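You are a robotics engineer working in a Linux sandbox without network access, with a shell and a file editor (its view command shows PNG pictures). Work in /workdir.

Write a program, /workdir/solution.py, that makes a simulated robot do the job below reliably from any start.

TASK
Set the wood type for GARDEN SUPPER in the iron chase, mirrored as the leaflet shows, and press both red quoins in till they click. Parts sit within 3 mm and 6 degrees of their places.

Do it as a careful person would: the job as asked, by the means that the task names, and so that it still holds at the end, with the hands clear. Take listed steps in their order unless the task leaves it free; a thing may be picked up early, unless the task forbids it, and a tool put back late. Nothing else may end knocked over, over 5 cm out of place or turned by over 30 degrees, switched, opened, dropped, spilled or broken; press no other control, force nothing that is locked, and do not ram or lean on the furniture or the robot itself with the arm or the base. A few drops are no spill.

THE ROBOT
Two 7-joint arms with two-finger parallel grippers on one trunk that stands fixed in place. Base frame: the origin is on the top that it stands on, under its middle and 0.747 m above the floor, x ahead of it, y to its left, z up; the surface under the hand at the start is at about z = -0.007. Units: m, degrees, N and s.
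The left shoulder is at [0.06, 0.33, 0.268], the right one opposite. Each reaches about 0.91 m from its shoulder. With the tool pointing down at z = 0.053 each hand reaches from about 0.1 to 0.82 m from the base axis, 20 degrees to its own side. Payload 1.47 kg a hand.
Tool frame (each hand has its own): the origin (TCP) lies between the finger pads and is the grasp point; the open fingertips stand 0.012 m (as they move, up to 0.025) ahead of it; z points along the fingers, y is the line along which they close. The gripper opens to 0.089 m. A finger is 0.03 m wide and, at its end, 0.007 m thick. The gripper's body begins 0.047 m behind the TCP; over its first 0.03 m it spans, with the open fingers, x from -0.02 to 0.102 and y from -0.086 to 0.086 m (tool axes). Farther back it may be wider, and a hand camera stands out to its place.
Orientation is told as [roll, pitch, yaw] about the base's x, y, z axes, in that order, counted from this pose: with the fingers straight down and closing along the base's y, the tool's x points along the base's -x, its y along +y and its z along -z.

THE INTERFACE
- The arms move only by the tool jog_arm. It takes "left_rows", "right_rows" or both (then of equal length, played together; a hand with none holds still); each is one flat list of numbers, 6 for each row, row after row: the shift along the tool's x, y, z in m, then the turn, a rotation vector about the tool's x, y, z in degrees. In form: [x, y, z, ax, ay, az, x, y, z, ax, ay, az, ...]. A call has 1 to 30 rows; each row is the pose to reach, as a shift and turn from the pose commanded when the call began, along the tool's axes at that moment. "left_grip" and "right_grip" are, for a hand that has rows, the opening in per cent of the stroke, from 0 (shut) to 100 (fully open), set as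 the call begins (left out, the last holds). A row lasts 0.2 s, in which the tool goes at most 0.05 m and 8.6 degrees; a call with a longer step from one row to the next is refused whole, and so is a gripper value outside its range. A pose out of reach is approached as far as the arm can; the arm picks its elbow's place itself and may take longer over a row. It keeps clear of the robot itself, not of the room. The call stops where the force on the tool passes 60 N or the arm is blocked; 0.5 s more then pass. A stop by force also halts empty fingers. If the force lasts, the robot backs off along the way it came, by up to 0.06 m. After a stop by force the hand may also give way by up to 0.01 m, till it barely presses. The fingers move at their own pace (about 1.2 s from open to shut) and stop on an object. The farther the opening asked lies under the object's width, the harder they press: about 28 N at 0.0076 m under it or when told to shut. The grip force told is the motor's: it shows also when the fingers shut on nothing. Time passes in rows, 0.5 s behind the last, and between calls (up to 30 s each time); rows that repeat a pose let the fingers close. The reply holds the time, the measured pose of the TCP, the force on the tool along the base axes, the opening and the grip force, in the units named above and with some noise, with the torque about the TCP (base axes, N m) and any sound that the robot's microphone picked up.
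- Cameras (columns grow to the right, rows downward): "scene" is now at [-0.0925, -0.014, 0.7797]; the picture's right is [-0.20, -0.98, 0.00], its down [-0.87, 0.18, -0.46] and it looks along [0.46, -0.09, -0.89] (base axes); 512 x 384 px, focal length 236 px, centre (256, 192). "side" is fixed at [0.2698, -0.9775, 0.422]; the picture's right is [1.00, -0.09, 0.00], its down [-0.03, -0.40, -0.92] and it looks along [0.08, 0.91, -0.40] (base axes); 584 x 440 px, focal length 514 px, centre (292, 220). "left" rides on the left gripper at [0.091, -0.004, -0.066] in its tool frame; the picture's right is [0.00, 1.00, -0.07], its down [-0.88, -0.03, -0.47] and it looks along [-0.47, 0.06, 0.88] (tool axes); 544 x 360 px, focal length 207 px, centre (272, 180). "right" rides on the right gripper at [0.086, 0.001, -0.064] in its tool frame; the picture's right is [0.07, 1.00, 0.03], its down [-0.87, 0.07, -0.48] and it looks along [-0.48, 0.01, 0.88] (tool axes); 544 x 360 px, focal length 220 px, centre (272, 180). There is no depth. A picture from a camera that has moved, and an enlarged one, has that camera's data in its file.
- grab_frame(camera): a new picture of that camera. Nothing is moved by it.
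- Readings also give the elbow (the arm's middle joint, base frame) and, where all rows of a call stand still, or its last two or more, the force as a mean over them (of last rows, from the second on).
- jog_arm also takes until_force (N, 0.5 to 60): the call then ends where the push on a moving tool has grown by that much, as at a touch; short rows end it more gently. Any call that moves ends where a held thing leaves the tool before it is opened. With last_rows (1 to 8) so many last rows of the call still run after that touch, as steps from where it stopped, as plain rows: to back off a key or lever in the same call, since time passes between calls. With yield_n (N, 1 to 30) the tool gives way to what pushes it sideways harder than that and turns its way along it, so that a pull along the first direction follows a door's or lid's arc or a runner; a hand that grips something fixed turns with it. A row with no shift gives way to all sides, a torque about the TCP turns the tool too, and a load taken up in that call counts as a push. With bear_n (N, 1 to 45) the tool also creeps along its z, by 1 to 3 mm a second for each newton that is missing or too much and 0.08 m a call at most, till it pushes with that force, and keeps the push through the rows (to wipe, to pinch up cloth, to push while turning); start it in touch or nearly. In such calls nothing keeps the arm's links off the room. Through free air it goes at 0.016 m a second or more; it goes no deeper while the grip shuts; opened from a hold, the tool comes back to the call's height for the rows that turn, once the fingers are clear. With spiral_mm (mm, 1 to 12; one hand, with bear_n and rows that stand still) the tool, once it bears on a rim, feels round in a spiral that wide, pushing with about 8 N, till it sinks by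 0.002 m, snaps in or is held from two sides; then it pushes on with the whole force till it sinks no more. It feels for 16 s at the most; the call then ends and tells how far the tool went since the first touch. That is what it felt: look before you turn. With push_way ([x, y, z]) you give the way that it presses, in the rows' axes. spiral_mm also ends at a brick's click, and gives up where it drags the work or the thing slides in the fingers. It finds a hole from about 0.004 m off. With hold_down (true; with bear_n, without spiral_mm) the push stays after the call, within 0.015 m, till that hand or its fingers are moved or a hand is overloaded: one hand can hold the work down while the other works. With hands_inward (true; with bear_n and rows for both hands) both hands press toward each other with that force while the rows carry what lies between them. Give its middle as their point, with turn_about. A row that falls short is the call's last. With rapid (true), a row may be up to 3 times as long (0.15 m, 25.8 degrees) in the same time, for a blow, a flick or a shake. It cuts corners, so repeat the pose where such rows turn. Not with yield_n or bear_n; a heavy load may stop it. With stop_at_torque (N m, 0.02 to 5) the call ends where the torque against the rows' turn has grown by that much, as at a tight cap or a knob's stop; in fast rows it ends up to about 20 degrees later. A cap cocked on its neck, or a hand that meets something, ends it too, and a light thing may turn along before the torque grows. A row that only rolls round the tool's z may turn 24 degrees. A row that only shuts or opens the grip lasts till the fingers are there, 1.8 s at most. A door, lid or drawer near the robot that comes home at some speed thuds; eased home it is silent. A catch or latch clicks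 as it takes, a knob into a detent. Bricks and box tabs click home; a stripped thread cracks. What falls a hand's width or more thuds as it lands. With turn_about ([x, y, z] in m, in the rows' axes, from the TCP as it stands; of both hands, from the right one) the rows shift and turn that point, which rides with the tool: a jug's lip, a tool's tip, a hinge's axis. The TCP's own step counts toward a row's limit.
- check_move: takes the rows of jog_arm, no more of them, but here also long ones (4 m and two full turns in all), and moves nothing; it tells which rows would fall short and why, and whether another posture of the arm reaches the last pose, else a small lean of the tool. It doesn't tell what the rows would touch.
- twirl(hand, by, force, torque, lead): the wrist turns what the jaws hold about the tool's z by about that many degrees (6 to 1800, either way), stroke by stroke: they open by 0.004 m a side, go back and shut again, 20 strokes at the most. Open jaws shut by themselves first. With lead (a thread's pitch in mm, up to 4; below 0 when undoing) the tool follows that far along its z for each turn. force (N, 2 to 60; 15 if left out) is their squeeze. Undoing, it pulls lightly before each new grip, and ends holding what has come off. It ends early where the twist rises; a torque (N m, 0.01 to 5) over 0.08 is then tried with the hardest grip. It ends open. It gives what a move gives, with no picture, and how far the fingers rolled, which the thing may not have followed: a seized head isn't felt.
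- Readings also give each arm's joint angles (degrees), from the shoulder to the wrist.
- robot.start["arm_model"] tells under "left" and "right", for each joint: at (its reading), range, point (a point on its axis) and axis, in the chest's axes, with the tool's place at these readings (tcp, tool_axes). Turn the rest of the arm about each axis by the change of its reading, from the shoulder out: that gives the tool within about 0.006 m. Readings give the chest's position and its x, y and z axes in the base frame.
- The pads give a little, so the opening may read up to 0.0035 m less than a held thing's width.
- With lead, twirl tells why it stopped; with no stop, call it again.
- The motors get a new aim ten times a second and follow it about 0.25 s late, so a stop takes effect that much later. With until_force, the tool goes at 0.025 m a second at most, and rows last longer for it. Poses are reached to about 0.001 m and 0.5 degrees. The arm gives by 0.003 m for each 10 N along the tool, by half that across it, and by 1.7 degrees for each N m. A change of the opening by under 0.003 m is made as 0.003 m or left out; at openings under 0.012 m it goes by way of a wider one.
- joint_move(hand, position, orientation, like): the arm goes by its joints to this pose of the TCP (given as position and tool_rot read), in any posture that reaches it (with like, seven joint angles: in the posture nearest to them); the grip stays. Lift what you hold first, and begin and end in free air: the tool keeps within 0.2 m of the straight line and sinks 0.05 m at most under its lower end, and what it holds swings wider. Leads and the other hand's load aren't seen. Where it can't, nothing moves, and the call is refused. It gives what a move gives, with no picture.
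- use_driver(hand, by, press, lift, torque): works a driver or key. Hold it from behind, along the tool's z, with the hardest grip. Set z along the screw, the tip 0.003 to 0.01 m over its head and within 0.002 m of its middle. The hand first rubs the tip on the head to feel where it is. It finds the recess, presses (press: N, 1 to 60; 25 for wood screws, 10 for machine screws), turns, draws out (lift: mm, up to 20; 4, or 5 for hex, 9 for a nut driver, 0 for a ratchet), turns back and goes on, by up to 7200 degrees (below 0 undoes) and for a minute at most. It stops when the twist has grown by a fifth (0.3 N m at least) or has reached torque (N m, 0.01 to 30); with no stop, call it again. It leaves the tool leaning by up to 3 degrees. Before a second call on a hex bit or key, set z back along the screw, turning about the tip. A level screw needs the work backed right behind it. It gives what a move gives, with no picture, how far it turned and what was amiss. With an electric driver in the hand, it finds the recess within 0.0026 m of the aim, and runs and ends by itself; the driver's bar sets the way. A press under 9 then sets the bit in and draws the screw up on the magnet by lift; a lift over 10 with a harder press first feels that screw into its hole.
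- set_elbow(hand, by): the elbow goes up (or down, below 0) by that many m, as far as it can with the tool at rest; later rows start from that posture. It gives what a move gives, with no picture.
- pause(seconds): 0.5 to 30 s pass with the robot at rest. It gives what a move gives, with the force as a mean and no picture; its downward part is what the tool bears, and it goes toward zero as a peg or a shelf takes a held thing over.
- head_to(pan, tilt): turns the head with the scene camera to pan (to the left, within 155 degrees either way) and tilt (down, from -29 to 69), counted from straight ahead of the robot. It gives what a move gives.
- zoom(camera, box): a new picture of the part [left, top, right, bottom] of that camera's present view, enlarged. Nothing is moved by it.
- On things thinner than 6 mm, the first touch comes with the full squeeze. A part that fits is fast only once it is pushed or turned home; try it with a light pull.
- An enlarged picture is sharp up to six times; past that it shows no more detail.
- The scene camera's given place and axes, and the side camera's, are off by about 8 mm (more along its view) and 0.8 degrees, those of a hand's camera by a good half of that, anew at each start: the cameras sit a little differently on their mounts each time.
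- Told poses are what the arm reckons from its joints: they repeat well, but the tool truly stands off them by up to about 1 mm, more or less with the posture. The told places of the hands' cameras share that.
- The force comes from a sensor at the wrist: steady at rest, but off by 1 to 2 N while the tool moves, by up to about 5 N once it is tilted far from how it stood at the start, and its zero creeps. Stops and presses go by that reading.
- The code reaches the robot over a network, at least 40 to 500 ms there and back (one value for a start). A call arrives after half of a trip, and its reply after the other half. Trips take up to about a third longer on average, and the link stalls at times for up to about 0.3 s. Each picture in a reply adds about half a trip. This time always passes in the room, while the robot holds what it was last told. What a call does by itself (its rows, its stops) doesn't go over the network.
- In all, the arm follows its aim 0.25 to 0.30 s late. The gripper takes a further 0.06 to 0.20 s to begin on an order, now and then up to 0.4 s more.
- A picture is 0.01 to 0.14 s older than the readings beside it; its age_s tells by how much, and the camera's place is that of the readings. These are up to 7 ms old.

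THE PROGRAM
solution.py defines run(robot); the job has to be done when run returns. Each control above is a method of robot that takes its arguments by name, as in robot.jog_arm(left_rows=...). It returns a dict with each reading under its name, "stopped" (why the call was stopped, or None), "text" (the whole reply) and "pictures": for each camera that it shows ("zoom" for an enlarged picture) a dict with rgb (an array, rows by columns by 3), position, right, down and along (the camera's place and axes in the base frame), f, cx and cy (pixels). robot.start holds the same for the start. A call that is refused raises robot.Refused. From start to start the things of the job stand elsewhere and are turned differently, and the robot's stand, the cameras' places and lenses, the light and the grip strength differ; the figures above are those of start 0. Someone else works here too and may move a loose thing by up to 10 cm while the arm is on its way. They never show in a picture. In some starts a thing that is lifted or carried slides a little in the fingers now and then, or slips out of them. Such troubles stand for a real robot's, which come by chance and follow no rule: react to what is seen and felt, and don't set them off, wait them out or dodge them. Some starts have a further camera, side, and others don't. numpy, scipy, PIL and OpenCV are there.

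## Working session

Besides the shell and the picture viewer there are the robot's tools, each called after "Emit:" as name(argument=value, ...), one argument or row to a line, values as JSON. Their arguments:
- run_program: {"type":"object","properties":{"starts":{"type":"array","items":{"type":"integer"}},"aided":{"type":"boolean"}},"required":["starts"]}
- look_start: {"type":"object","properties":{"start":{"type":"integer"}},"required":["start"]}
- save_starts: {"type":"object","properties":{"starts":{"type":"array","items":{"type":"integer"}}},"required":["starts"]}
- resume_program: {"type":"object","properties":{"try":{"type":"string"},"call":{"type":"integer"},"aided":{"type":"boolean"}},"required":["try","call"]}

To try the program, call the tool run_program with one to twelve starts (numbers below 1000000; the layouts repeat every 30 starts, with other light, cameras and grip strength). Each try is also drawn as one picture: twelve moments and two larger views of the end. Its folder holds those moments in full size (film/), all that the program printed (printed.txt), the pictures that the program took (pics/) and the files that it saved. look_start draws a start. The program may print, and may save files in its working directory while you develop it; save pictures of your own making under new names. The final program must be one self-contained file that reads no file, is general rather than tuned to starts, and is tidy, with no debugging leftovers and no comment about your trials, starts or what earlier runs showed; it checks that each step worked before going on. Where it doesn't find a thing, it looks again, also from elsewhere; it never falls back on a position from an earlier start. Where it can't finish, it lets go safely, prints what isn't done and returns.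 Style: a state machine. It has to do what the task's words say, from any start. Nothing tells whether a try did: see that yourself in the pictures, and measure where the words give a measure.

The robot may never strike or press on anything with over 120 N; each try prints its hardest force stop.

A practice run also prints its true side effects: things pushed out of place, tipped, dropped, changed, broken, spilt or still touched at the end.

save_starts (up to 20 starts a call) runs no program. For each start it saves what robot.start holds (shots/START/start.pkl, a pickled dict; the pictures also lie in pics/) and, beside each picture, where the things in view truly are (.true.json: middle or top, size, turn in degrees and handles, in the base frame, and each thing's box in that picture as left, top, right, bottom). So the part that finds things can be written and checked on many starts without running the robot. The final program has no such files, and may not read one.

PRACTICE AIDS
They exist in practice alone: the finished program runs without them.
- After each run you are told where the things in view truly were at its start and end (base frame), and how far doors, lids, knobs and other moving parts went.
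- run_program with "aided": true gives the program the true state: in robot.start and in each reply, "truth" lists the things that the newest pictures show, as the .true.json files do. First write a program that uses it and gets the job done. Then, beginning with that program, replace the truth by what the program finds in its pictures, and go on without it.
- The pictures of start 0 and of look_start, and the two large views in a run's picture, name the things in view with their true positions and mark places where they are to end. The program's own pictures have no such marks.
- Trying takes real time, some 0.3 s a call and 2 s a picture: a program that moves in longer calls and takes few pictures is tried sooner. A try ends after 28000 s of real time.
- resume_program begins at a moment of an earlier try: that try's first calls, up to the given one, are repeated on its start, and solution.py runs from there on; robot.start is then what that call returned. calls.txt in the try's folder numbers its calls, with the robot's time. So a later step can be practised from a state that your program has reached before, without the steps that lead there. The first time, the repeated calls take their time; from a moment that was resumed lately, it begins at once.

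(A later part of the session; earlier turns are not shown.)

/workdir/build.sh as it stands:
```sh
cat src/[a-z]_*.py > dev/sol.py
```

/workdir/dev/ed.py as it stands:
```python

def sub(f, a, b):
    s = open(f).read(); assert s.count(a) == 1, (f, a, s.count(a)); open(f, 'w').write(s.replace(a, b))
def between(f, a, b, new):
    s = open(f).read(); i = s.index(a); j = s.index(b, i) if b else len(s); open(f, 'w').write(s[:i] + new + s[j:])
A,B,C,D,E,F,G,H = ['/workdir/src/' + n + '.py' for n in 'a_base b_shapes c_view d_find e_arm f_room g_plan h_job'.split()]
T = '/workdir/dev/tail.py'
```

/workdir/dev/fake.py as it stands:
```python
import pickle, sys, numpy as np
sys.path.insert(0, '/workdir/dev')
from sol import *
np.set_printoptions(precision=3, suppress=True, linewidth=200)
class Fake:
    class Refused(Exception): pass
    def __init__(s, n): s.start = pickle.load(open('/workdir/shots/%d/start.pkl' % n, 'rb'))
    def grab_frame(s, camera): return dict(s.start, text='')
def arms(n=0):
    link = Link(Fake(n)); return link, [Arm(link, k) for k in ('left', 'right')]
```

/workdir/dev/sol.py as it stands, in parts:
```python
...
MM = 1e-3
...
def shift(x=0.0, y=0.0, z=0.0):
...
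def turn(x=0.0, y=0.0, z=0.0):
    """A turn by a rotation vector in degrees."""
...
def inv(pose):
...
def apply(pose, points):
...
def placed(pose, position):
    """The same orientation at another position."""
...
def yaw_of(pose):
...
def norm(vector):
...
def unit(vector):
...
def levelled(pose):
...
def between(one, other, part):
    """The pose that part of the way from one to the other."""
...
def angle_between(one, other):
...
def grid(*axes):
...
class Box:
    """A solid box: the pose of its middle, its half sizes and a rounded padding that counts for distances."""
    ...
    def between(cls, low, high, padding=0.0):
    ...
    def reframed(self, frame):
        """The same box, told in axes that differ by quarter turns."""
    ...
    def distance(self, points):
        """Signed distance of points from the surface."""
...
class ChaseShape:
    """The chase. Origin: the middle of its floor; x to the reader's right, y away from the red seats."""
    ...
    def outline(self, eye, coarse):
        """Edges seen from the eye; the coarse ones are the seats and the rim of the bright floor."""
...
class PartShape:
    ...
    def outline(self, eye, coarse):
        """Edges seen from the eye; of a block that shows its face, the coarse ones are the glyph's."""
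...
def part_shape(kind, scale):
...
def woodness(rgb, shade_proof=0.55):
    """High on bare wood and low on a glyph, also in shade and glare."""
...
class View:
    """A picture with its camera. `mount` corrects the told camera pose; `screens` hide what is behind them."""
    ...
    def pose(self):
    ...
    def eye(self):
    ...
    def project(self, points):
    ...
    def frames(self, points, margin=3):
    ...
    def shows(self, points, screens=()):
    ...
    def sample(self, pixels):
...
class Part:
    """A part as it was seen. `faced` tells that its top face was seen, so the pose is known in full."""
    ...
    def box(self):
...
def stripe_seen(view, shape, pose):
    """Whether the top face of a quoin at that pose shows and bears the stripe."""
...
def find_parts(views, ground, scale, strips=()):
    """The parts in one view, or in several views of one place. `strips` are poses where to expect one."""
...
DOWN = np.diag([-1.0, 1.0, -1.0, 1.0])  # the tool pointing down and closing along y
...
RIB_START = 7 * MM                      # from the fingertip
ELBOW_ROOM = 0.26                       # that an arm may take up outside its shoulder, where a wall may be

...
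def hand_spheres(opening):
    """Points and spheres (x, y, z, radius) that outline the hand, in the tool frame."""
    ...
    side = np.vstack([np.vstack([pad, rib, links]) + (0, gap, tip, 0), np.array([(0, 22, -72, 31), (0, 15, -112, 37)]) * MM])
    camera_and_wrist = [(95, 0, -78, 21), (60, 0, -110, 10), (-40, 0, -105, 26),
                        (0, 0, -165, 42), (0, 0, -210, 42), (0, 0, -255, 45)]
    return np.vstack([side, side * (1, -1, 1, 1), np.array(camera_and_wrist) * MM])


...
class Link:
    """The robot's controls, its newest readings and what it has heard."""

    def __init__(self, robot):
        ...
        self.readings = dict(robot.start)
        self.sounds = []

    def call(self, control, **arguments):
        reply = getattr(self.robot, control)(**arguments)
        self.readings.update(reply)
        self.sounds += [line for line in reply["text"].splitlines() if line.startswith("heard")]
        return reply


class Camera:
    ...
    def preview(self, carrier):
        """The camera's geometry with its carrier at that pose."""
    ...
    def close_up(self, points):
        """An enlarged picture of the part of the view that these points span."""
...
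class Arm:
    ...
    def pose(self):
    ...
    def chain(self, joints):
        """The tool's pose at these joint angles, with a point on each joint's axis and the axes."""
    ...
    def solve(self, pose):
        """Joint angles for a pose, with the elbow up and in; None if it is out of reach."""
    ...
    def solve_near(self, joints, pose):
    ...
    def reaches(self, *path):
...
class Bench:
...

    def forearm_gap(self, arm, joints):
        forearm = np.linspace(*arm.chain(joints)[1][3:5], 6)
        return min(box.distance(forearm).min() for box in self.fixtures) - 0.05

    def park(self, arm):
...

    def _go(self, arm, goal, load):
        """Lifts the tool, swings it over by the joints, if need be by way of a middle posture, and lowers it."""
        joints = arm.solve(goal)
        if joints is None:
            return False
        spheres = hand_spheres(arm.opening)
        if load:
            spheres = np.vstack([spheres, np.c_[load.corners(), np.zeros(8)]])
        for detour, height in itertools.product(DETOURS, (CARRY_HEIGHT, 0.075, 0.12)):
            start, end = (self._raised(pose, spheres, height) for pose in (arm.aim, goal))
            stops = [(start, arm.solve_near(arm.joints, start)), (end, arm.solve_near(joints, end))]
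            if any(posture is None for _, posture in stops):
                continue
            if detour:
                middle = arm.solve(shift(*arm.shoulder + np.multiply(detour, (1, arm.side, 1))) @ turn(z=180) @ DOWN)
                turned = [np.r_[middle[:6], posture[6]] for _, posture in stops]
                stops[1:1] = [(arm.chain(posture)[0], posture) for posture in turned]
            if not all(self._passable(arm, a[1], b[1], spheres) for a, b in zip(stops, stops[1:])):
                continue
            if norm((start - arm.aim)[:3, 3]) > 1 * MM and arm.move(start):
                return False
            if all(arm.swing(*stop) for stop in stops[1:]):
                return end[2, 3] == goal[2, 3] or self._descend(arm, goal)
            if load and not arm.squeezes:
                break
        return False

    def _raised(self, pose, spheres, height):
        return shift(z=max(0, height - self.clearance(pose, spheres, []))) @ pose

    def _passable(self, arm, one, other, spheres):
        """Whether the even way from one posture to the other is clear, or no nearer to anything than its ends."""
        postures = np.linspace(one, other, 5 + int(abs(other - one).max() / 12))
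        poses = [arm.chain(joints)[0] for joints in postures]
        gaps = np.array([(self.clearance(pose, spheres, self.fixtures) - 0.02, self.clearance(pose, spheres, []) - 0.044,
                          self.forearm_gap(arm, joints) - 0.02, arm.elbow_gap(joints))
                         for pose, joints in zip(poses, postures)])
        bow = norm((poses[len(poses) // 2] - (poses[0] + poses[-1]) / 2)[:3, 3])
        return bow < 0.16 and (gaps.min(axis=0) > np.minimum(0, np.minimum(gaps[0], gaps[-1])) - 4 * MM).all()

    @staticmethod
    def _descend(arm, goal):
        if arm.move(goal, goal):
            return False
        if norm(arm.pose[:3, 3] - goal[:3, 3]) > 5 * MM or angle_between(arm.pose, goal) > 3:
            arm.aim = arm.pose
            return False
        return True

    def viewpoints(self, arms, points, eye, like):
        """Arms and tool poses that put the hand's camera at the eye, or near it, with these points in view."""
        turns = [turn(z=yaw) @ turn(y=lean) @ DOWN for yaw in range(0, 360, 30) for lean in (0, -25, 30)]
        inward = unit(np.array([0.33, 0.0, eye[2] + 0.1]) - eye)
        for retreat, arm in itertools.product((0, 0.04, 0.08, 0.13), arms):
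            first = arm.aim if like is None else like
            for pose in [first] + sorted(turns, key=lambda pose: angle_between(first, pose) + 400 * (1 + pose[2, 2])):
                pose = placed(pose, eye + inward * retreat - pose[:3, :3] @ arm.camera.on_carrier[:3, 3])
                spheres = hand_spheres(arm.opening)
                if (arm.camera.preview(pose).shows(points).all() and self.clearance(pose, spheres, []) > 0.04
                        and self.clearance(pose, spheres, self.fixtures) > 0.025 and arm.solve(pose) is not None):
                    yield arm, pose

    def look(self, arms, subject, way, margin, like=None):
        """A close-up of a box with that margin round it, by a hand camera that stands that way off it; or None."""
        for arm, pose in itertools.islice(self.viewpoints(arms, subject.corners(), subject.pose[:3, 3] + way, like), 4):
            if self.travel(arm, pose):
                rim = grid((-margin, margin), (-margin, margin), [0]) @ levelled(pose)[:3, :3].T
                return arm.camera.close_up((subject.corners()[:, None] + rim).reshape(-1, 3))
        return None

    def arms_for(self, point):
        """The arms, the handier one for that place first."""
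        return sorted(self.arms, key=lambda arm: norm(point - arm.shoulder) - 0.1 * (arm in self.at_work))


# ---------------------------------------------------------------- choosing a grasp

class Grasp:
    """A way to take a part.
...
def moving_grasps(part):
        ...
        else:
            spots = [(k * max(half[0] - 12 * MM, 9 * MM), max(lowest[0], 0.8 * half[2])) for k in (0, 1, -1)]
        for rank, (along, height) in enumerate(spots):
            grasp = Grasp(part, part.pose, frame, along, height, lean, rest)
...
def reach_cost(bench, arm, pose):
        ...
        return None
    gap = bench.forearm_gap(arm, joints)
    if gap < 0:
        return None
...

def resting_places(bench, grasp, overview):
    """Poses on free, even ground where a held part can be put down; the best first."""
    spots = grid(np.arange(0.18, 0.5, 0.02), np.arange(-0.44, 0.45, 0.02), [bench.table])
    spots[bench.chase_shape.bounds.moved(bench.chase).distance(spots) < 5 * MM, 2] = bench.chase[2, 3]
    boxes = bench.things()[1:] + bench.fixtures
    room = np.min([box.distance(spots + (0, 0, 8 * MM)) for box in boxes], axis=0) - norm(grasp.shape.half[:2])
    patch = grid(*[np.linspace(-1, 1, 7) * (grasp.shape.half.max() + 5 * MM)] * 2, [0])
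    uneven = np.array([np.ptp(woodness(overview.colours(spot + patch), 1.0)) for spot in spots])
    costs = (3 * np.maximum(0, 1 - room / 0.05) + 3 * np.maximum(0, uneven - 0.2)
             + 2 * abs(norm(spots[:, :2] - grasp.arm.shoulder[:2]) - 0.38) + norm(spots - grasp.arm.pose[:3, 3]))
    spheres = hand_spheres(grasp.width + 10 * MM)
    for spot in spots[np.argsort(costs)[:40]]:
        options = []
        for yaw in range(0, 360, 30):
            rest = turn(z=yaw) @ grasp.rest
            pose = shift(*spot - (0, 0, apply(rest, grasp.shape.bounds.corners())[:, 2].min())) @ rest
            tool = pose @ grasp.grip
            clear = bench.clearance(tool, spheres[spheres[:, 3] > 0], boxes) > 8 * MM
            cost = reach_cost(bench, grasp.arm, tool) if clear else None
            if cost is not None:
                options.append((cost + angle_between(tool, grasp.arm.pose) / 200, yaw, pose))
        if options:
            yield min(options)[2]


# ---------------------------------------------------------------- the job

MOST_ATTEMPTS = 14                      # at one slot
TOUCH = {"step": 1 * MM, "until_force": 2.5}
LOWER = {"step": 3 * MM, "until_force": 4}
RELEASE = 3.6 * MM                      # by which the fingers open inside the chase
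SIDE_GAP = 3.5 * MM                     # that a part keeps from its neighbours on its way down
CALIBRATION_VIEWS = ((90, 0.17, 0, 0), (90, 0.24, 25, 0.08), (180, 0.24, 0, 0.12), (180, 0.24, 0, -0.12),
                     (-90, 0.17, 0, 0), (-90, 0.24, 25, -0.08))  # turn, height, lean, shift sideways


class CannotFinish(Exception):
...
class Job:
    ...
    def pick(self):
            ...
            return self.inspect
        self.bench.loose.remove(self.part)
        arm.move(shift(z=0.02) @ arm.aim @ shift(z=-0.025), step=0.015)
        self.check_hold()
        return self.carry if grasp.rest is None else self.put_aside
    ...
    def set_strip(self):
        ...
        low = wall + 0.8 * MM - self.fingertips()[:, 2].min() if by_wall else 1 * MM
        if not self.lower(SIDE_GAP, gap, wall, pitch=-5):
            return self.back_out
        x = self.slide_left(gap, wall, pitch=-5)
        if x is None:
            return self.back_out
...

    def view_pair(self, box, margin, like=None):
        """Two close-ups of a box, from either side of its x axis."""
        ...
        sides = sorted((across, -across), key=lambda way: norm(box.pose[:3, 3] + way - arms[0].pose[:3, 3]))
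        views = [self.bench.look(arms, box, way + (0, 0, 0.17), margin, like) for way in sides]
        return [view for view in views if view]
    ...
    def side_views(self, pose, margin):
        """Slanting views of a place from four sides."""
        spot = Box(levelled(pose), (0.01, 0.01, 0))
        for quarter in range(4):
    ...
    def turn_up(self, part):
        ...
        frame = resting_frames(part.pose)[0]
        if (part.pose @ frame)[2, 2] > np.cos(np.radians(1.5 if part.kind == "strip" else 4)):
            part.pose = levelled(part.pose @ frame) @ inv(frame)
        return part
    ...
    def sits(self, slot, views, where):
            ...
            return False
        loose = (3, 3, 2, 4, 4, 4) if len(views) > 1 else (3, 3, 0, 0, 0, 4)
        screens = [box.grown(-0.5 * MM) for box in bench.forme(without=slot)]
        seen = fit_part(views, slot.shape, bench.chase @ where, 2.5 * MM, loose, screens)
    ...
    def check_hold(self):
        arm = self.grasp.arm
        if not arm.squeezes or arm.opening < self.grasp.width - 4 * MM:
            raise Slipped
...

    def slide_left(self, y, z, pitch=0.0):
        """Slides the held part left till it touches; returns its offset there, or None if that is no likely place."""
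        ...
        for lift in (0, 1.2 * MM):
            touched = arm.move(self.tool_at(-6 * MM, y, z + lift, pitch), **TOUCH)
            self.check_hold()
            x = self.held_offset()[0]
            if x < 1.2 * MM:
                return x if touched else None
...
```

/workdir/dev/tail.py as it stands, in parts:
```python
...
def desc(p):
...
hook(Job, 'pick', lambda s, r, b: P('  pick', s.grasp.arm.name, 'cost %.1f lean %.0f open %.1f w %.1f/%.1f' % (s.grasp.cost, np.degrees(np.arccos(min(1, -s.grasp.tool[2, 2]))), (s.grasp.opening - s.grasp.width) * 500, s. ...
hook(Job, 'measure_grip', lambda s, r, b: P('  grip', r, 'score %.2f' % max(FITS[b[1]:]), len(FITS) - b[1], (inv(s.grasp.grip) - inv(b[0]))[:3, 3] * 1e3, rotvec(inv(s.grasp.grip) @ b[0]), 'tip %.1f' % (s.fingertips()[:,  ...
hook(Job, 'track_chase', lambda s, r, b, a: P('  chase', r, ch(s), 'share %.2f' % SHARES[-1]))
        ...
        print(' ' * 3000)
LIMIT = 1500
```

```bash
cd /workdir && cat > /tmp/t.py <<'EOF'
import sys; sys.path.insert(0,'/workdir/dev')
from fake import *
link,A=arms(1); b=Bench(A); arm=A[1]
D=pickle.load(open('runs/019_start1/out.pkl','rb'))
for w in range(3):
    print('which',w); rows=[]
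    for r in D:
        if r['which']!=w: continue
        sp=hand_spheres(r['opening']); g=b.clearance(r['pose'],sp,b.body); b.table=-1; g=b.clearance(r['pose'],sp,b.body)
        rows.append((g,r))
    rows.sort(key=lambda x:x[0])
    print(' '.join('%.0f%s%s'%(g*1e3, ('+' if abs(r['got']-r['q']).max()<30 else '~') if r['jm'] else ('?' if 'cm' not in r else 'X' if r['cm'] else 'j'), '' if r['jm'] or w else '(%.0f)'%r['q'][3]) for g,r in rows))
link,A=arms(0); b=Bench(A); b.chase=shift(.337,-.085,.003)@turn(z=-89.5); b.chase_shape=ChaseShape(1.046); b.table=-.0065; b.slots=lay_out(b.scale)
for a in (90,-90):
    p=Part(part_shape('quoin',b.scale), shift(.38,-.28,.009)@turn(x=a),.9)
    print([(round(g.cost,1),g.arm.name,g.rest[2,2].round()) for g in feasible_grasps(b,p,moving_grasps(p),b.slots[-1],[])[:4]])
EOF
python3 /tmp/t.py; sh seg.sh runs/018_start0 675 702 | cut -c1-120; grep -A3 '^702|' runs/018_start0/printed.txt | cut -c1-150; ls runs/018_start0/v069* runs/018_start0/v070*
```

```text
which 0
-2+ -1X(180) 3j(171) 6+ 6+ 7X(169) 12+ 12j(175) 12X(177) 13X(161) 13+ 15+ 16+ 16+ 18+ 18+ 19+ 20+ 21+ 21j(176) 22+ 24j(178) 24j(179) 27+ 27j(175) 28j(179) 29+ 29+ 29j(174) 32+ 34j(177) 35j(176) 36+ 38+ 40+ 40+ 42+ 44+ 45+ 45+ 47+ 48+ 49+ 49+ 50+ 50+ 53+ 54+ 55+ 55j(175) 56j(173) 56+ 57+ 59+ 63+ 64+ 64j(173) 65+ 66+ 66+ 66j(176) 70+ 72+ 74+ 74+ 74+ 75+ 78+ 78j(176) 80+ 80+ 81+ 81+ 84+ 84+ 84+ 86+ 86+ 88+ 89+ 89+ 90+ 90+ 93+ 93j(174) 94+ 95j(173) 96+ 96+ 98j(172) 98+ 99+ 99+ 100+ 100+ 103+ 104+ 105+ 109+ 113+ 114+ 115+ 117+ 117+ 128+ 130+ 130+ 132+ 133+ 134+ 134+ 138+ 141+ 142+ 145+ 146+ 149+ 150+ 157+ 157+ 157+ 180+ 186+ 197+
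which 1
-5X -1X -1X -0X 0X 3X 4X 6X 6X 8X 9X 9X 10j 12X 16+ 16X 16X 18X 18X 19+ 19X 19+ 20X 21X 21X 21X 21j 23+ 24+ 24X 25+ 27+ 28+ 28X 30+ 30X 30X 30X 30+ 31X 31+ 31+ 32X 33X 34X 35+ 35+ 38X 39+ 41+ 41+ 42+ 42X 44+ 44X 46+ 46+ 50+ 51+ 54+ 54+ 56+ 56+ 56+ 57X 58+ 59+ 61+ 62+ 63+ 64+ 65+ 68+ 70+ 72+ 73+ 74X 75+ 76+ 78+ 78+ 80+ 87+ 87+ 90+ 91+ 102+ 102+
which 2
-5X -2+ 1+ 5+ 6+ 6+ 8+ 10+ 10+ 12+ 13+ 15+ 16+ 18+ 18+ 19+ 22+ 23+ 29+ 29+ 30+ 31+ 31+ 32+ 35+ 41+ 41+ 43+ 43j 44j 48+ 54+ 55+ 59+ 60+ 60+ 61+ 61j 67j 70+ 72+ 77+ 78+ 82+ 92+ 92+ 95+ 97+
[(np.float64(1.4), 'right', np.float64(1.0)), (np.float64(2.6), 'right', np.float64(1.0)), (np.float64(5.6), 'right', np.float64(0.0)), (np.float64(5.6), 'right', np.float64(0.0))]
[(np.float64(1.4), 'right', np.float64(1.0)), (np.float64(2.1), 'left', np.float64(1.0)), (np.float64(2.5), 'right', np.float64(1.0)), (np.float64(3.2), 'left', np.float64(1.0))]
675|1342 LOOK quoin (row 7, place 2) -> quoin 0.69 [ 383 -208    3] yaw1 tilt90
681|1356   pick right cost 5.7 lean 0 open 7.0 w 52.4/52.3 -> put_aside
681|1356   PUT_ASIDE
702|1397 LOOK quoin (row 7, place 2) -> quoin 0.79 [ 380 -280    8] yaw1 tilt90
702|1397 LOOK quoin (row 7, place 2) -> quoin 0.79 [ 380 -280    8] yaw1 tilt90
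708|1410   pick right cost 5.6 lean 0 open 7.0 w 52.1/52.3 -> put_aside
708|1410   PUT_ASIDE
728|1449 LOOK quoin (row 7, place 2) -> quoin 0.90 [ 380 -279    9] yaw-0 tilt90
runs/018_start0/v0692.png
runs/018_start0/v0694.png
runs/018_start0/v0696.png
runs/018_start0/v0698.png
runs/018_start0/v0700.png
runs/018_start0/v0702.png
```

```bash
cd /workdir && cat >> dev/fake.py <<'EOF'
def load_run(path):
    M = pickle.load(open(path + '/meta.pkl', 'rb'))
    def view(i):
        m = M['views'][i]
        return View(dict(m['pic'], rgb=cv2.imread(path + '/v%04d.png' % i)[:, :, ::-1]), m['mount'], [Box(*s) for s in m['screens']])
    return M, view
def draw(v, parts, color=(0, 255, 0)):
    im = np.clip(v.rgb[:, :, ::-1], 0, 255).astype(np.uint8).copy()
    for p in parts:
        for q in v.project(apply(p.pose, p.shape.outline(apply(inv(p.pose), v.eye), False)[0])): cv2.circle(im, (int(q[0] + .5), int(q[1] + .5)), 0, color, -1)
    return im
EOF
cat > /tmp/t.py <<'EOF'
import sys; sys.path.insert(0,'/workdir/dev')
from fake import *
link,A=arms(1); b=Bench(A); arm=A[1]; b.table=-1
D=pickle.load(open('runs/019_start1/out.pkl','rb'))
sl=lambda q: np.minimum(q-arm.limits[:,0],arm.limits[:,1]-q)
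print('ok', sorted((round(sl(r['got']).min(),1), int(sl(r['got']).argmin()+1)) for r in D if r['jm'])[:8])
print('j ', sorted((round(sl(r['q']).min(),1), int(sl(r['q']).argmin()+1)) for r in D if not r['jm'] and not r.get('cm'))[-12:])
print('dq', np.percentile([abs(r['got']-r['q']).max() for r in D if r['jm']],[50,90,99,100]))
L=A[0]; qL=L.solve(shift(*L.shoulder+(0.25,0.07,0.13))@turn(z=180)@DOWN); _,pl,al=L.chain(qL); print(pl[:4],al[1])
R=[r for r in D if r['which']==1 and (r['jm'] or r.get('cm'))]; y=np.array([r['jm'] for r in R]); best=[]
for off,rad,z0 in itertools.product(np.arange(-.08,.081,.01),np.arange(.05,.1,.01),(0,-.04,-.08)):
    c=L.shoulder+al[1]*off; bx=[Box.between(c+(0,0,z0),c+(0,0,.05),rad)]+b.body
    g=np.array([b.clearance(r['pose'],hand_spheres(r['opening']),bx) for r in R]); best.append((int(((g>.005)!=y).sum()),round(off,2),round(rad,2),z0,int(((g>.005)&~y).sum())))
print(sorted(best)[:6],len(R))
M,view=load_run('runs/018_start0'); link,A=arms(0); b=Bench(A); b.chase=M['chase']; b.chase_shape=ChaseShape(M['scale']); b.table=M['table']; b.slots=lay_out(b.scale)
for s in b.slots[:-1]: s.filled=s.pose
vs=[view(692),view(694)]; ps=find_parts(vs,b.table,b.scale); print([(p.kind,p.score,p.faced,p.pose) for p in ps])
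cv2.imwrite('/tmp/m.png',cv2.resize(np.vstack([np.hstack([draw(view(i),ps) for i in r]) for r in ((692,694,696),(698,700,702))]),None,fx=.7,fy=.7))
EOF
python3 /tmp/t.py | sed 's/np.float64//g'
```

```text
ok [((1.1), 4), ((1.2), 4), ((1.4), 7), ((1.8), 4), ((4.3), 7), ((5.9), 4), ((6.5), 4), ((6.6), 7)]
j  [((6.9), 4), ((7.4), 4), ((7.6), 4), ((8.1), 4), ((8.2), 4), ((8.4), 4), ((8.6), 4), ((8.7), 4), ((9.6), 4), ((10.4), 4), ((63.6), 4), ((67.7), 4)]
dq [ 1.7    4.48   9.632 13.   ]
[[ 0.06   0.33   0.268]
 [ 0.06   0.33   0.268]
 [-0.121  0.279  0.493]
 [-0.082  0.29   0.527]] [-0.27   0.963  0.   ]
[(5, (-0.08), (0.06), 0, 1), (5, (-0.07), (0.07), 0, 1), (6, (-0.07), (0.06), 0, 4), (7, (-0.08), (0.07), 0, 1), (7, (-0.07), (0.06), -0.04, 1), (7, (-0.06), (0.07), 0, 3)] 86
[('quoin', (0.7897727272727273), False, array([[ 1.   , -0.007,  0.018,  0.38 ],
       [ 0.018,  0.011, -1.   , -0.28 ],
       [ 0.006,  1.   ,  0.011,  0.008],
       [ 0.   ,  0.   ,  0.   ,  1.   ]]))]
```

View /tmp/m.png

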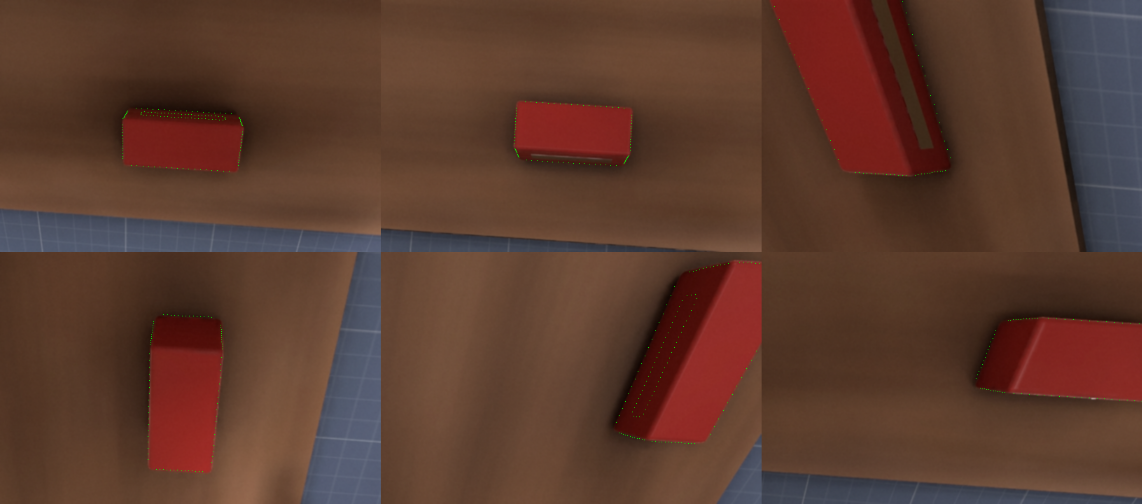

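```bash
cd /workdir && cat > /tmp/t.py <<'EOF'
import sys; sys.path.insert(0,'/workdir/dev')
from fake import *
M,view=load_run('runs/018_start0'); J=Job(Fake(0)); b=J.bench; b.chase=M['chase']; b.chase_shape=ChaseShape(M['scale']); b.table=M['table']; b.slots=lay_out(b.scale)
for s in b.slots[:-1]: s.filled=s.pose
vs=[view(692),view(694)]; p=find_parts(vs,b.table,b.scale)[0]
sv=[view(i) for i in (696,698,700,702)]
print([[stripe_seen(v,p.shape,p.pose@turn(x=a)) for v in sv] for a in (0,90,180,270)])
J.side_views=lambda *a: sv
J.turn_up(p); print(p.faced,p.pose, b.table)
print([(round(g.cost,1),g.rest[2,2].round()) for g in moving_grasps(p) if g.rest[2,2]>.5])
print([(round(g.cost,1),g.arm.name,g.rest[2,2].round()) for g in feasible_grasps(b,p,moving_grasps(p),b.slots[-1],[])[:4]])
EOF
python3 /tmp/t.py | sed 's/np.float64//g;s/np\.//g'; grep survey runs/018_start0/printed.txt | cut -c1-700
```

```text
[[False, False, False_, False], [False, False, False, False], [True_, False, False, False], [False_, False_, False_, False_]]
True [[ 1.     0.    -0.014  0.38 ]
 [ 0.014  0.     1.    -0.28 ]
 [ 0.    -1.     0.     0.008]
 [ 0.     0.     0.     1.   ]] -0.00657885722830912
[((1.5), (1.0)), ((0.8), (1.0))]
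[((5.6), 'right', (0.0)), ((5.6), 'right', (0.0)), ((5.6), 'right', (0.0)), ((5.9), 'right', (0.0))]
52|65 survey quoin 1.00 (378,-517); strip 0.99 (437,-370); strip 0.97 (314,-391); strip 0.90 (355,-339); P 0.89 (528,-385); R 0.87 (433,284); P 0.86 (397,178); R 0.85 (255,49); quoin 0.85 (384,-211)L; G 0.85 (144,-78); E 0.84 (498,9); daisy 0.84 (167,-216); A 0.83 (493,-171); E 0.82 (395,233); U 0.82 (110,78); D 0.82 (415,-444); leaf 0.81 (333,325); S 0.80 (477,81); N 0.80 (193,-161); leaf 0.79 (494,-40); daisy 0.71 (508,-351); strip 0.70 (636,203); strip 0.61 (609,190); strip 0.53 (570,547) leaflet [571.8 -75.5  -6.6]
```

```bash
cd /workdir && python3 - <<'EOF'
import sys; sys.path.insert(0,'dev')
from ed import *
# --- arm
sub(E, '''    """The robot's controls, its newest readings and what it has heard."""
''', '''    """The robot's controls, its newest readings, what it has heard and whether it has felt a thing slip out."""
''')
sub(E, "        self.sounds = []\n", "        self.sounds = []\n        self.slipped = False\n")
sub(E, '''startswith("heard")]
''', '''startswith("heard")]
        self.slipped |= "left the tool" in (reply["stopped"] or "")
''')
sub(E, "ELBOW_ROOM = 0.26 ", "MOST_FOLD = 168                         # degrees of the elbow, for a move by the joints\nELBOW_ROOM = 0.26 ")
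# --- room
sub(F, '''    def forearm_gap(self, arm, joints):
        forearm = np.linspace(*arm.chain(joints)[1][3:5], 6)
        return min(box.distance(forearm).min() for box in self.fixtures) - 0.05
''', '''    def obstacles(self, arm):
        """The fixtures and the shoulder of the other arm, which is parked."""
        bulge = arm.shoulder * (1, -1, 1) + (0.02, 0.072 * arm.side, 0)
        return self.fixtures + [Box.between(bulge, bulge + (0, 0, 0.05), 0.065)]

    def forearm_gap(self, arm, joints):
        forearm = np.linspace(*arm.chain(joints)[1][3:5], 6)
        return min(box.distance(forearm).min() for box in self.obstacles(arm)) - 0.05
''')
between(F, '    def _go(self, arm, goal, load):', '    def _passable(', '''    def _go(self, arm, goal, load):
        """Takes the tool into the open, swings it over by the joints, if need be by a detour, and brings it down."""
        joints = arm.solve(goal)
        if joints is None:
            return False
        spheres = hand_spheres(arm.opening)
        if load:
            spheres = np.vstack([spheres, np.c_[load.corners(), np.zeros(8)]])
        for detour in DETOURS:
            for height in (CARRY_HEIGHT, 0.075, 0.12):
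                way_out, start = self._into_the_open(arm, arm.aim, arm.joints, spheres, height)
                way_in, end = self._into_the_open(arm, goal, joints, spheres, height)
                postures = [start, end]
                if detour:
                    middle = arm.solve(shift(*arm.shoulder + np.multiply(detour, (1, arm.side, 1))) @ turn(z=180) @ DOWN)
                    postures[1:1] = [np.r_[middle[:6], posture[6]] for posture in postures]
                if all(self._passable(arm, *leg, spheres) for leg in zip(postures, postures[1:])):
                    break
            else:
                continue
            poses = [arm.chain(posture)[0] for posture in postures[1:-1]] + way_in[-1:]
            if self._follow(arm, way_out) and all(map(arm.swing, poses, postures[1:])):
                return self._follow(arm, way_in[::-1])
            if load and arm.link.slipped:
                break
        return False

    def _into_the_open(self, arm, pose, joints, spheres, height):
        """The way from a pose up to that height and away from the robot's body; and the joint angles at its end."""
        way = [pose]
        lift = height - self.clearance(pose, spheres, [])
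        nearest = min(self.body, key=lambda box: box.distance(pose[:3, 3]))
        away = unit((pose - nearest.pose)[:2, 3])
        for retreat in (0, 0.03, 0.06, 0.1, 0.14):
            end = shift(*away * retreat, lift * (lift > 1 * MM)) @ pose
            found = arm.solve_near(joints, end)
            joints = joints if found is None else found
            if found is not None and found[3] < MOST_FOLD and self.clearance(end, spheres, self.body) > 0.025:
                break
        if lift > 1 * MM and retreat:
            way.append(shift(*away * 0.01, lift) @ pose)
        return way + [end] * bool(lift > 1 * MM or retreat), joints

''')
sub(F, "self.clearance(pose, spheres, self.fixtures) - 0.02, self.clearance(pose, spheres, []) - 0.044,\n                          self.forearm_gap",
 "self.clearance(pose, spheres, self.obstacles(arm)) - 0.02, self.clearance(pose, spheres, []) - 0.044,\n                          self.forearm_gap")
between(F, '    @staticmethod\n    def _descend', '    def arms_for', '''    @staticmethod
    def _follow(arm, way):
        """Moves the tool on from the first pose of a way, through the others; returns whether it arrived."""
        if len(way) == 1:
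            return True
        if (len(way) > 2 and not arm.reaches(*way[1:])) or arm.move(*way[1:], way[-1]):
            return False
        if norm((arm.pose - way[-1])[:3, 3]) > 5 * MM or angle_between(arm.pose, way[-1]) > 3:
            arm.aim = arm.pose
            return False
        return True

    def viewpoints(self, arms, points, surround, eye):
        """Arms and tool poses that put the hand's camera at the eye, or near it, with the points in plain view."""
        turns = [turn(z=yaw) @ turn(y=lean) @ DOWN for yaw in range(0, 360, 30) for lean in (0, -25, 30)]
        inward = unit(np.array([0.33, 0.0, eye[2] + 0.1]) - eye)
        for retreat, arm in itertools.product((0, 0.04, 0.08, 0.13), arms):
            spheres = hand_spheres(arm.opening)
            for pose in [arm.aim] + sorted(turns, key=lambda pose: angle_between(arm.aim, pose) + 400 * (1 + pose[2, 2])):
                pose = placed(pose, eye + inward * retreat - pose[:3, :3] @ arm.camera.on_carrier[:3, 3])
                view = arm.camera.preview(pose)
                if (view.shows(points).all() and view.frames(surround).all() and self.clearance(pose, spheres, []) > CARRY_HEIGHT
                        and self.clearance(pose, spheres, self.obstacles(arm)) > 0.027):
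                    joints = arm.solve(pose)
                    if joints is not None and joints[3] < MOST_FOLD:
                        yield arm, pose

    def look(self, arms, subject, way, margin):
        """A close-up of a box with that margin round it, by a hand camera that stands that way off it; or None."""
        corners = subject.corners()
        rim = grid((-margin, margin), (-margin, margin), [0]) @ levelled(subject.pose)[:3, :3].T
        needed, wanted = ((corners[:, None] + rim * part).reshape(-1, 3) for part in (0.5, 1))
        for arm, pose in itertools.islice(self.viewpoints(arms, corners, needed, subject.pose[:3, 3] + way), 4):
            if self.travel(arm, pose):
                return arm.camera.close_up(wanted)
        return None

''')
# --- plan
sub(G, "    gap = bench.forearm_gap(arm, joints)\n", "    gap = min(bench.forearm_gap(arm, joints), bench.clearance(pose, WRIST, bench.obstacles(arm)))\n")
between(G, '            spots = [(k * max(half[0] - 12', '        for rank, (along, height)', '''            heights = (max(lowest[0], 0.8 * half[2]), max(lowest[0], 2 * half[2] - 6 * MM - part.shape.relief))
            spots = [(k * max(half[0] - 12 * MM, 9 * MM), height) for height in heights for k in (0, 1, -1)]
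''')
between(G, 'def resting_places(', None, '''def resting_places(bench, grasp, overview):
    """Poses where a held part can be put down; first those from which it can well be taken on toward a slot."""
    slot, others = next(slot for slot in bench.slots if slot.kind == grasp.shape.kind), []
    for pose in itertools.islice(free_poses(bench, grasp, overview), 30):
        onward = choose_grasp(bench, Part(grasp.shape, pose, 1.0), slot, [])
        if onward and onward.cost < 3 and (onward.rest is None or pose[2, 2] < 0.5):
            yield pose
        else:
            others.append(pose)
    yield from others


def free_poses(bench, grasp, overview):
    """Poses of a held part on free, even ground that the hand can bring it to; the best first."""
    arm, boxes = grasp.arm, bench.things() + bench.fixtures
    spots = grid(np.arange(0.16, 0.5, 0.02), np.arange(-0.42, 0.43, 0.02), [bench.table])
    handiness = 3 * abs(norm(spots[:, :2] - arm.shoulder[:2]) - 0.38) + norm(spots - arm.pose[:3, 3])
    body = grid(np.linspace(-1, 1, 7), (-1, 1), (-1, 1)) * (grasp.shape.half + 5 * MM)
    spheres = hand_spheres(grasp.width + 12 * MM)
    options = []
    for yaw in range(0, 360, 30):
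        rest = turn(z=yaw) @ grasp.rest
        rest = shift(z=-apply(rest, grasp.shape.bounds.corners())[:, 2].min()) @ rest
        points = spots[:, None] + apply(rest, body) * (1, 1, 0)
        room = np.min([box.distance(points + (0, 0, 8 * MM)) for box in boxes], axis=(0, 2))
        uneven = np.ptp(woodness(overview.sample(overview.project(points)), 1.0), axis=1)
        costs = (4 * np.maximum(0, 1 - room / 0.04) ** 2 + 3 * np.maximum(0, uneven - 0.2) + handiness
                 + angle_between(rest @ grasp.grip, arm.pose) / 1000)
        options += [(costs[at], shift(*spots[at]) @ rest) for at in np.argsort(costs)[:12] if room[at] > 4 * MM]
    for _, pose in sorted(options, key=lambda option: option[0]):
        tool = pose @ grasp.grip
        if bench.clearance(tool, spheres, boxes) > 2 * MM and bench.clearance(tool, spheres[spheres[:, 3] > 0], boxes) > 8 * MM:
            cost = reach_cost(bench, arm, tool)
            if cost is not None and cost < 2:
                yield pose
''')
sub(E, '''    camera_and_wrist = [(95, 0, -78, 21), (60, 0, -110, 10), (-40, 0, -105, 26),
                        (0, 0, -165, 42), (0, 0, -210, 42), (0, 0, -255, 45)]
    return np.vstack([side, side * (1, -1, 1, 1), np.array(camera_and_wrist) * MM])
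''', '''    camera_and_motor = np.array([(95, 0, -78, 21), (60, 0, -110, 10), (-40, 0, -105, 26)]) * MM
    return np.vstack([side, side * (1, -1, 1, 1), camera_and_motor, WRIST])
''')
sub(E, "MOST_FOLD = 168 ", "WRIST = np.array([(0, 0, -165, 42), (0, 0, -210, 42), (0, 0, -255, 45)]) * MM  # spheres, in the tool frame\nMOST_FOLD = 168 ")
# --- job
sub(H, "    def view_pair(self, box, margin, like=None):", "    def view_pair(self, box, margin):")
sub(H, "margin, like) for way in sides]", "margin) for way in sides]")
sub(H, "spot = Box(levelled(pose), (0.01, 0.01, 0))", "spot = Box(levelled(pose), (0.02, 0.02, 0))")
sub(H, "        if not arm.squeezes or arm.opening < self.grasp.width - 4 * MM:", "        if self.link.slipped or not arm.squeezes or arm.opening < self.grasp.width - 4 * MM:")
sub(H, "        self.bench.loose.remove(self.part)\n", "        self.bench.loose.remove(self.part)\n        self.link.slipped = False\n")
sub(H, '''        if (part.pose @ frame)[2, 2] > np.cos(np.radians(1.5 if part.kind == "strip" else 4)):
''', '''        lying = part.box.reframed(frame)
        if 2 * abs(lying.pose[2, :2]) @ lying.half[:2] < 4.2 * MM:
''')
sub(H, '''        loose = (3, 3, 2, 4, 4, 4) if len(views) > 1 else (3, 3, 0, 0, 0, 4)
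''', '''        loose = (3, 3, 2, 4 * (slot.kind != "strip"), 4, 4) if len(views) > 1 else (3, 3, 0, 0, 0, 4)
''')
sub(H, '''        if not self.lower(SIDE_GAP, gap, wall, pitch=-5):
            return self.back_out
        x = self.slide_left(gap, wall, pitch=-5)
''', '''        if not self.lower(2 * SIDE_GAP, gap, wall, pitch=-5):
            return self.back_out
        x = self.slide_left(gap, wall, pitch=-5, doubt=5 * MM)
''')
sub(H, "    def slide_left(self, y, z, pitch=0.0):", "    def slide_left(self, y, z, pitch=0.0, doubt=1.2 * MM):")
sub(H, "self.tool_at(-6 * MM, y, z + lift, pitch)", "self.tool_at(-5 * MM - doubt, y, z + lift, pitch)")
sub(H, "            if x < 1.2 * MM:", "            if x < doubt:")
sub(T, "'tip %.1f' % (s.fingertips()[:, 2].min() * 1e3)),", "'tip %.1f at %.0f' % (s.fingertips()[:, 2].min() * 1e3, inv(s.grasp.grip)[0, 3] * 1e3), ' '.join(desc(Part(s.grasp.shape, s.grasp.arm.pose @ inv(s.grasp.grip), 0)).split('tilt')[1:])),")
sub(T, "LIMIT = 1500", "LIMIT = 1300")
EOF
sh mk.sh; cat >> /tmp/t.py <<'EOF'
import time
ov=view(min(k for k in M['views'] if k>36))
for part in (p, Part(part_shape('strip',b.scale),shift(.4,-.3,.005),1)):
    g=feasible_grasps(b,part,moving_grasps(part),b.slots[-1],[])[0]; t=time.time()
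    for pose in itertools.islice(resting_places(b,g,ov),3): print(pose[:3,3],round(yaw_of(pose)),round(time.time()-t,1))
EOF
python3 /tmp/t.py | tail -6; grep -c stopped <(python3 -c "
import pickle;print(list(pickle.load(open('shots/0/start.pkl','rb'))))")
```

```text
[ 0.44  -0.38   0.003] -90 1.8
[ 0.44  -0.28   0.003] -90 4.6
[ 0.44  -0.4    0.003] -90 5.8
[ 0.44 -0.38 -0.  ] 150 0.7
[ 0.42 -0.42 -0.  ] 180 0.8
[ 0.42 -0.4  -0.  ] 180 1.0
1
```

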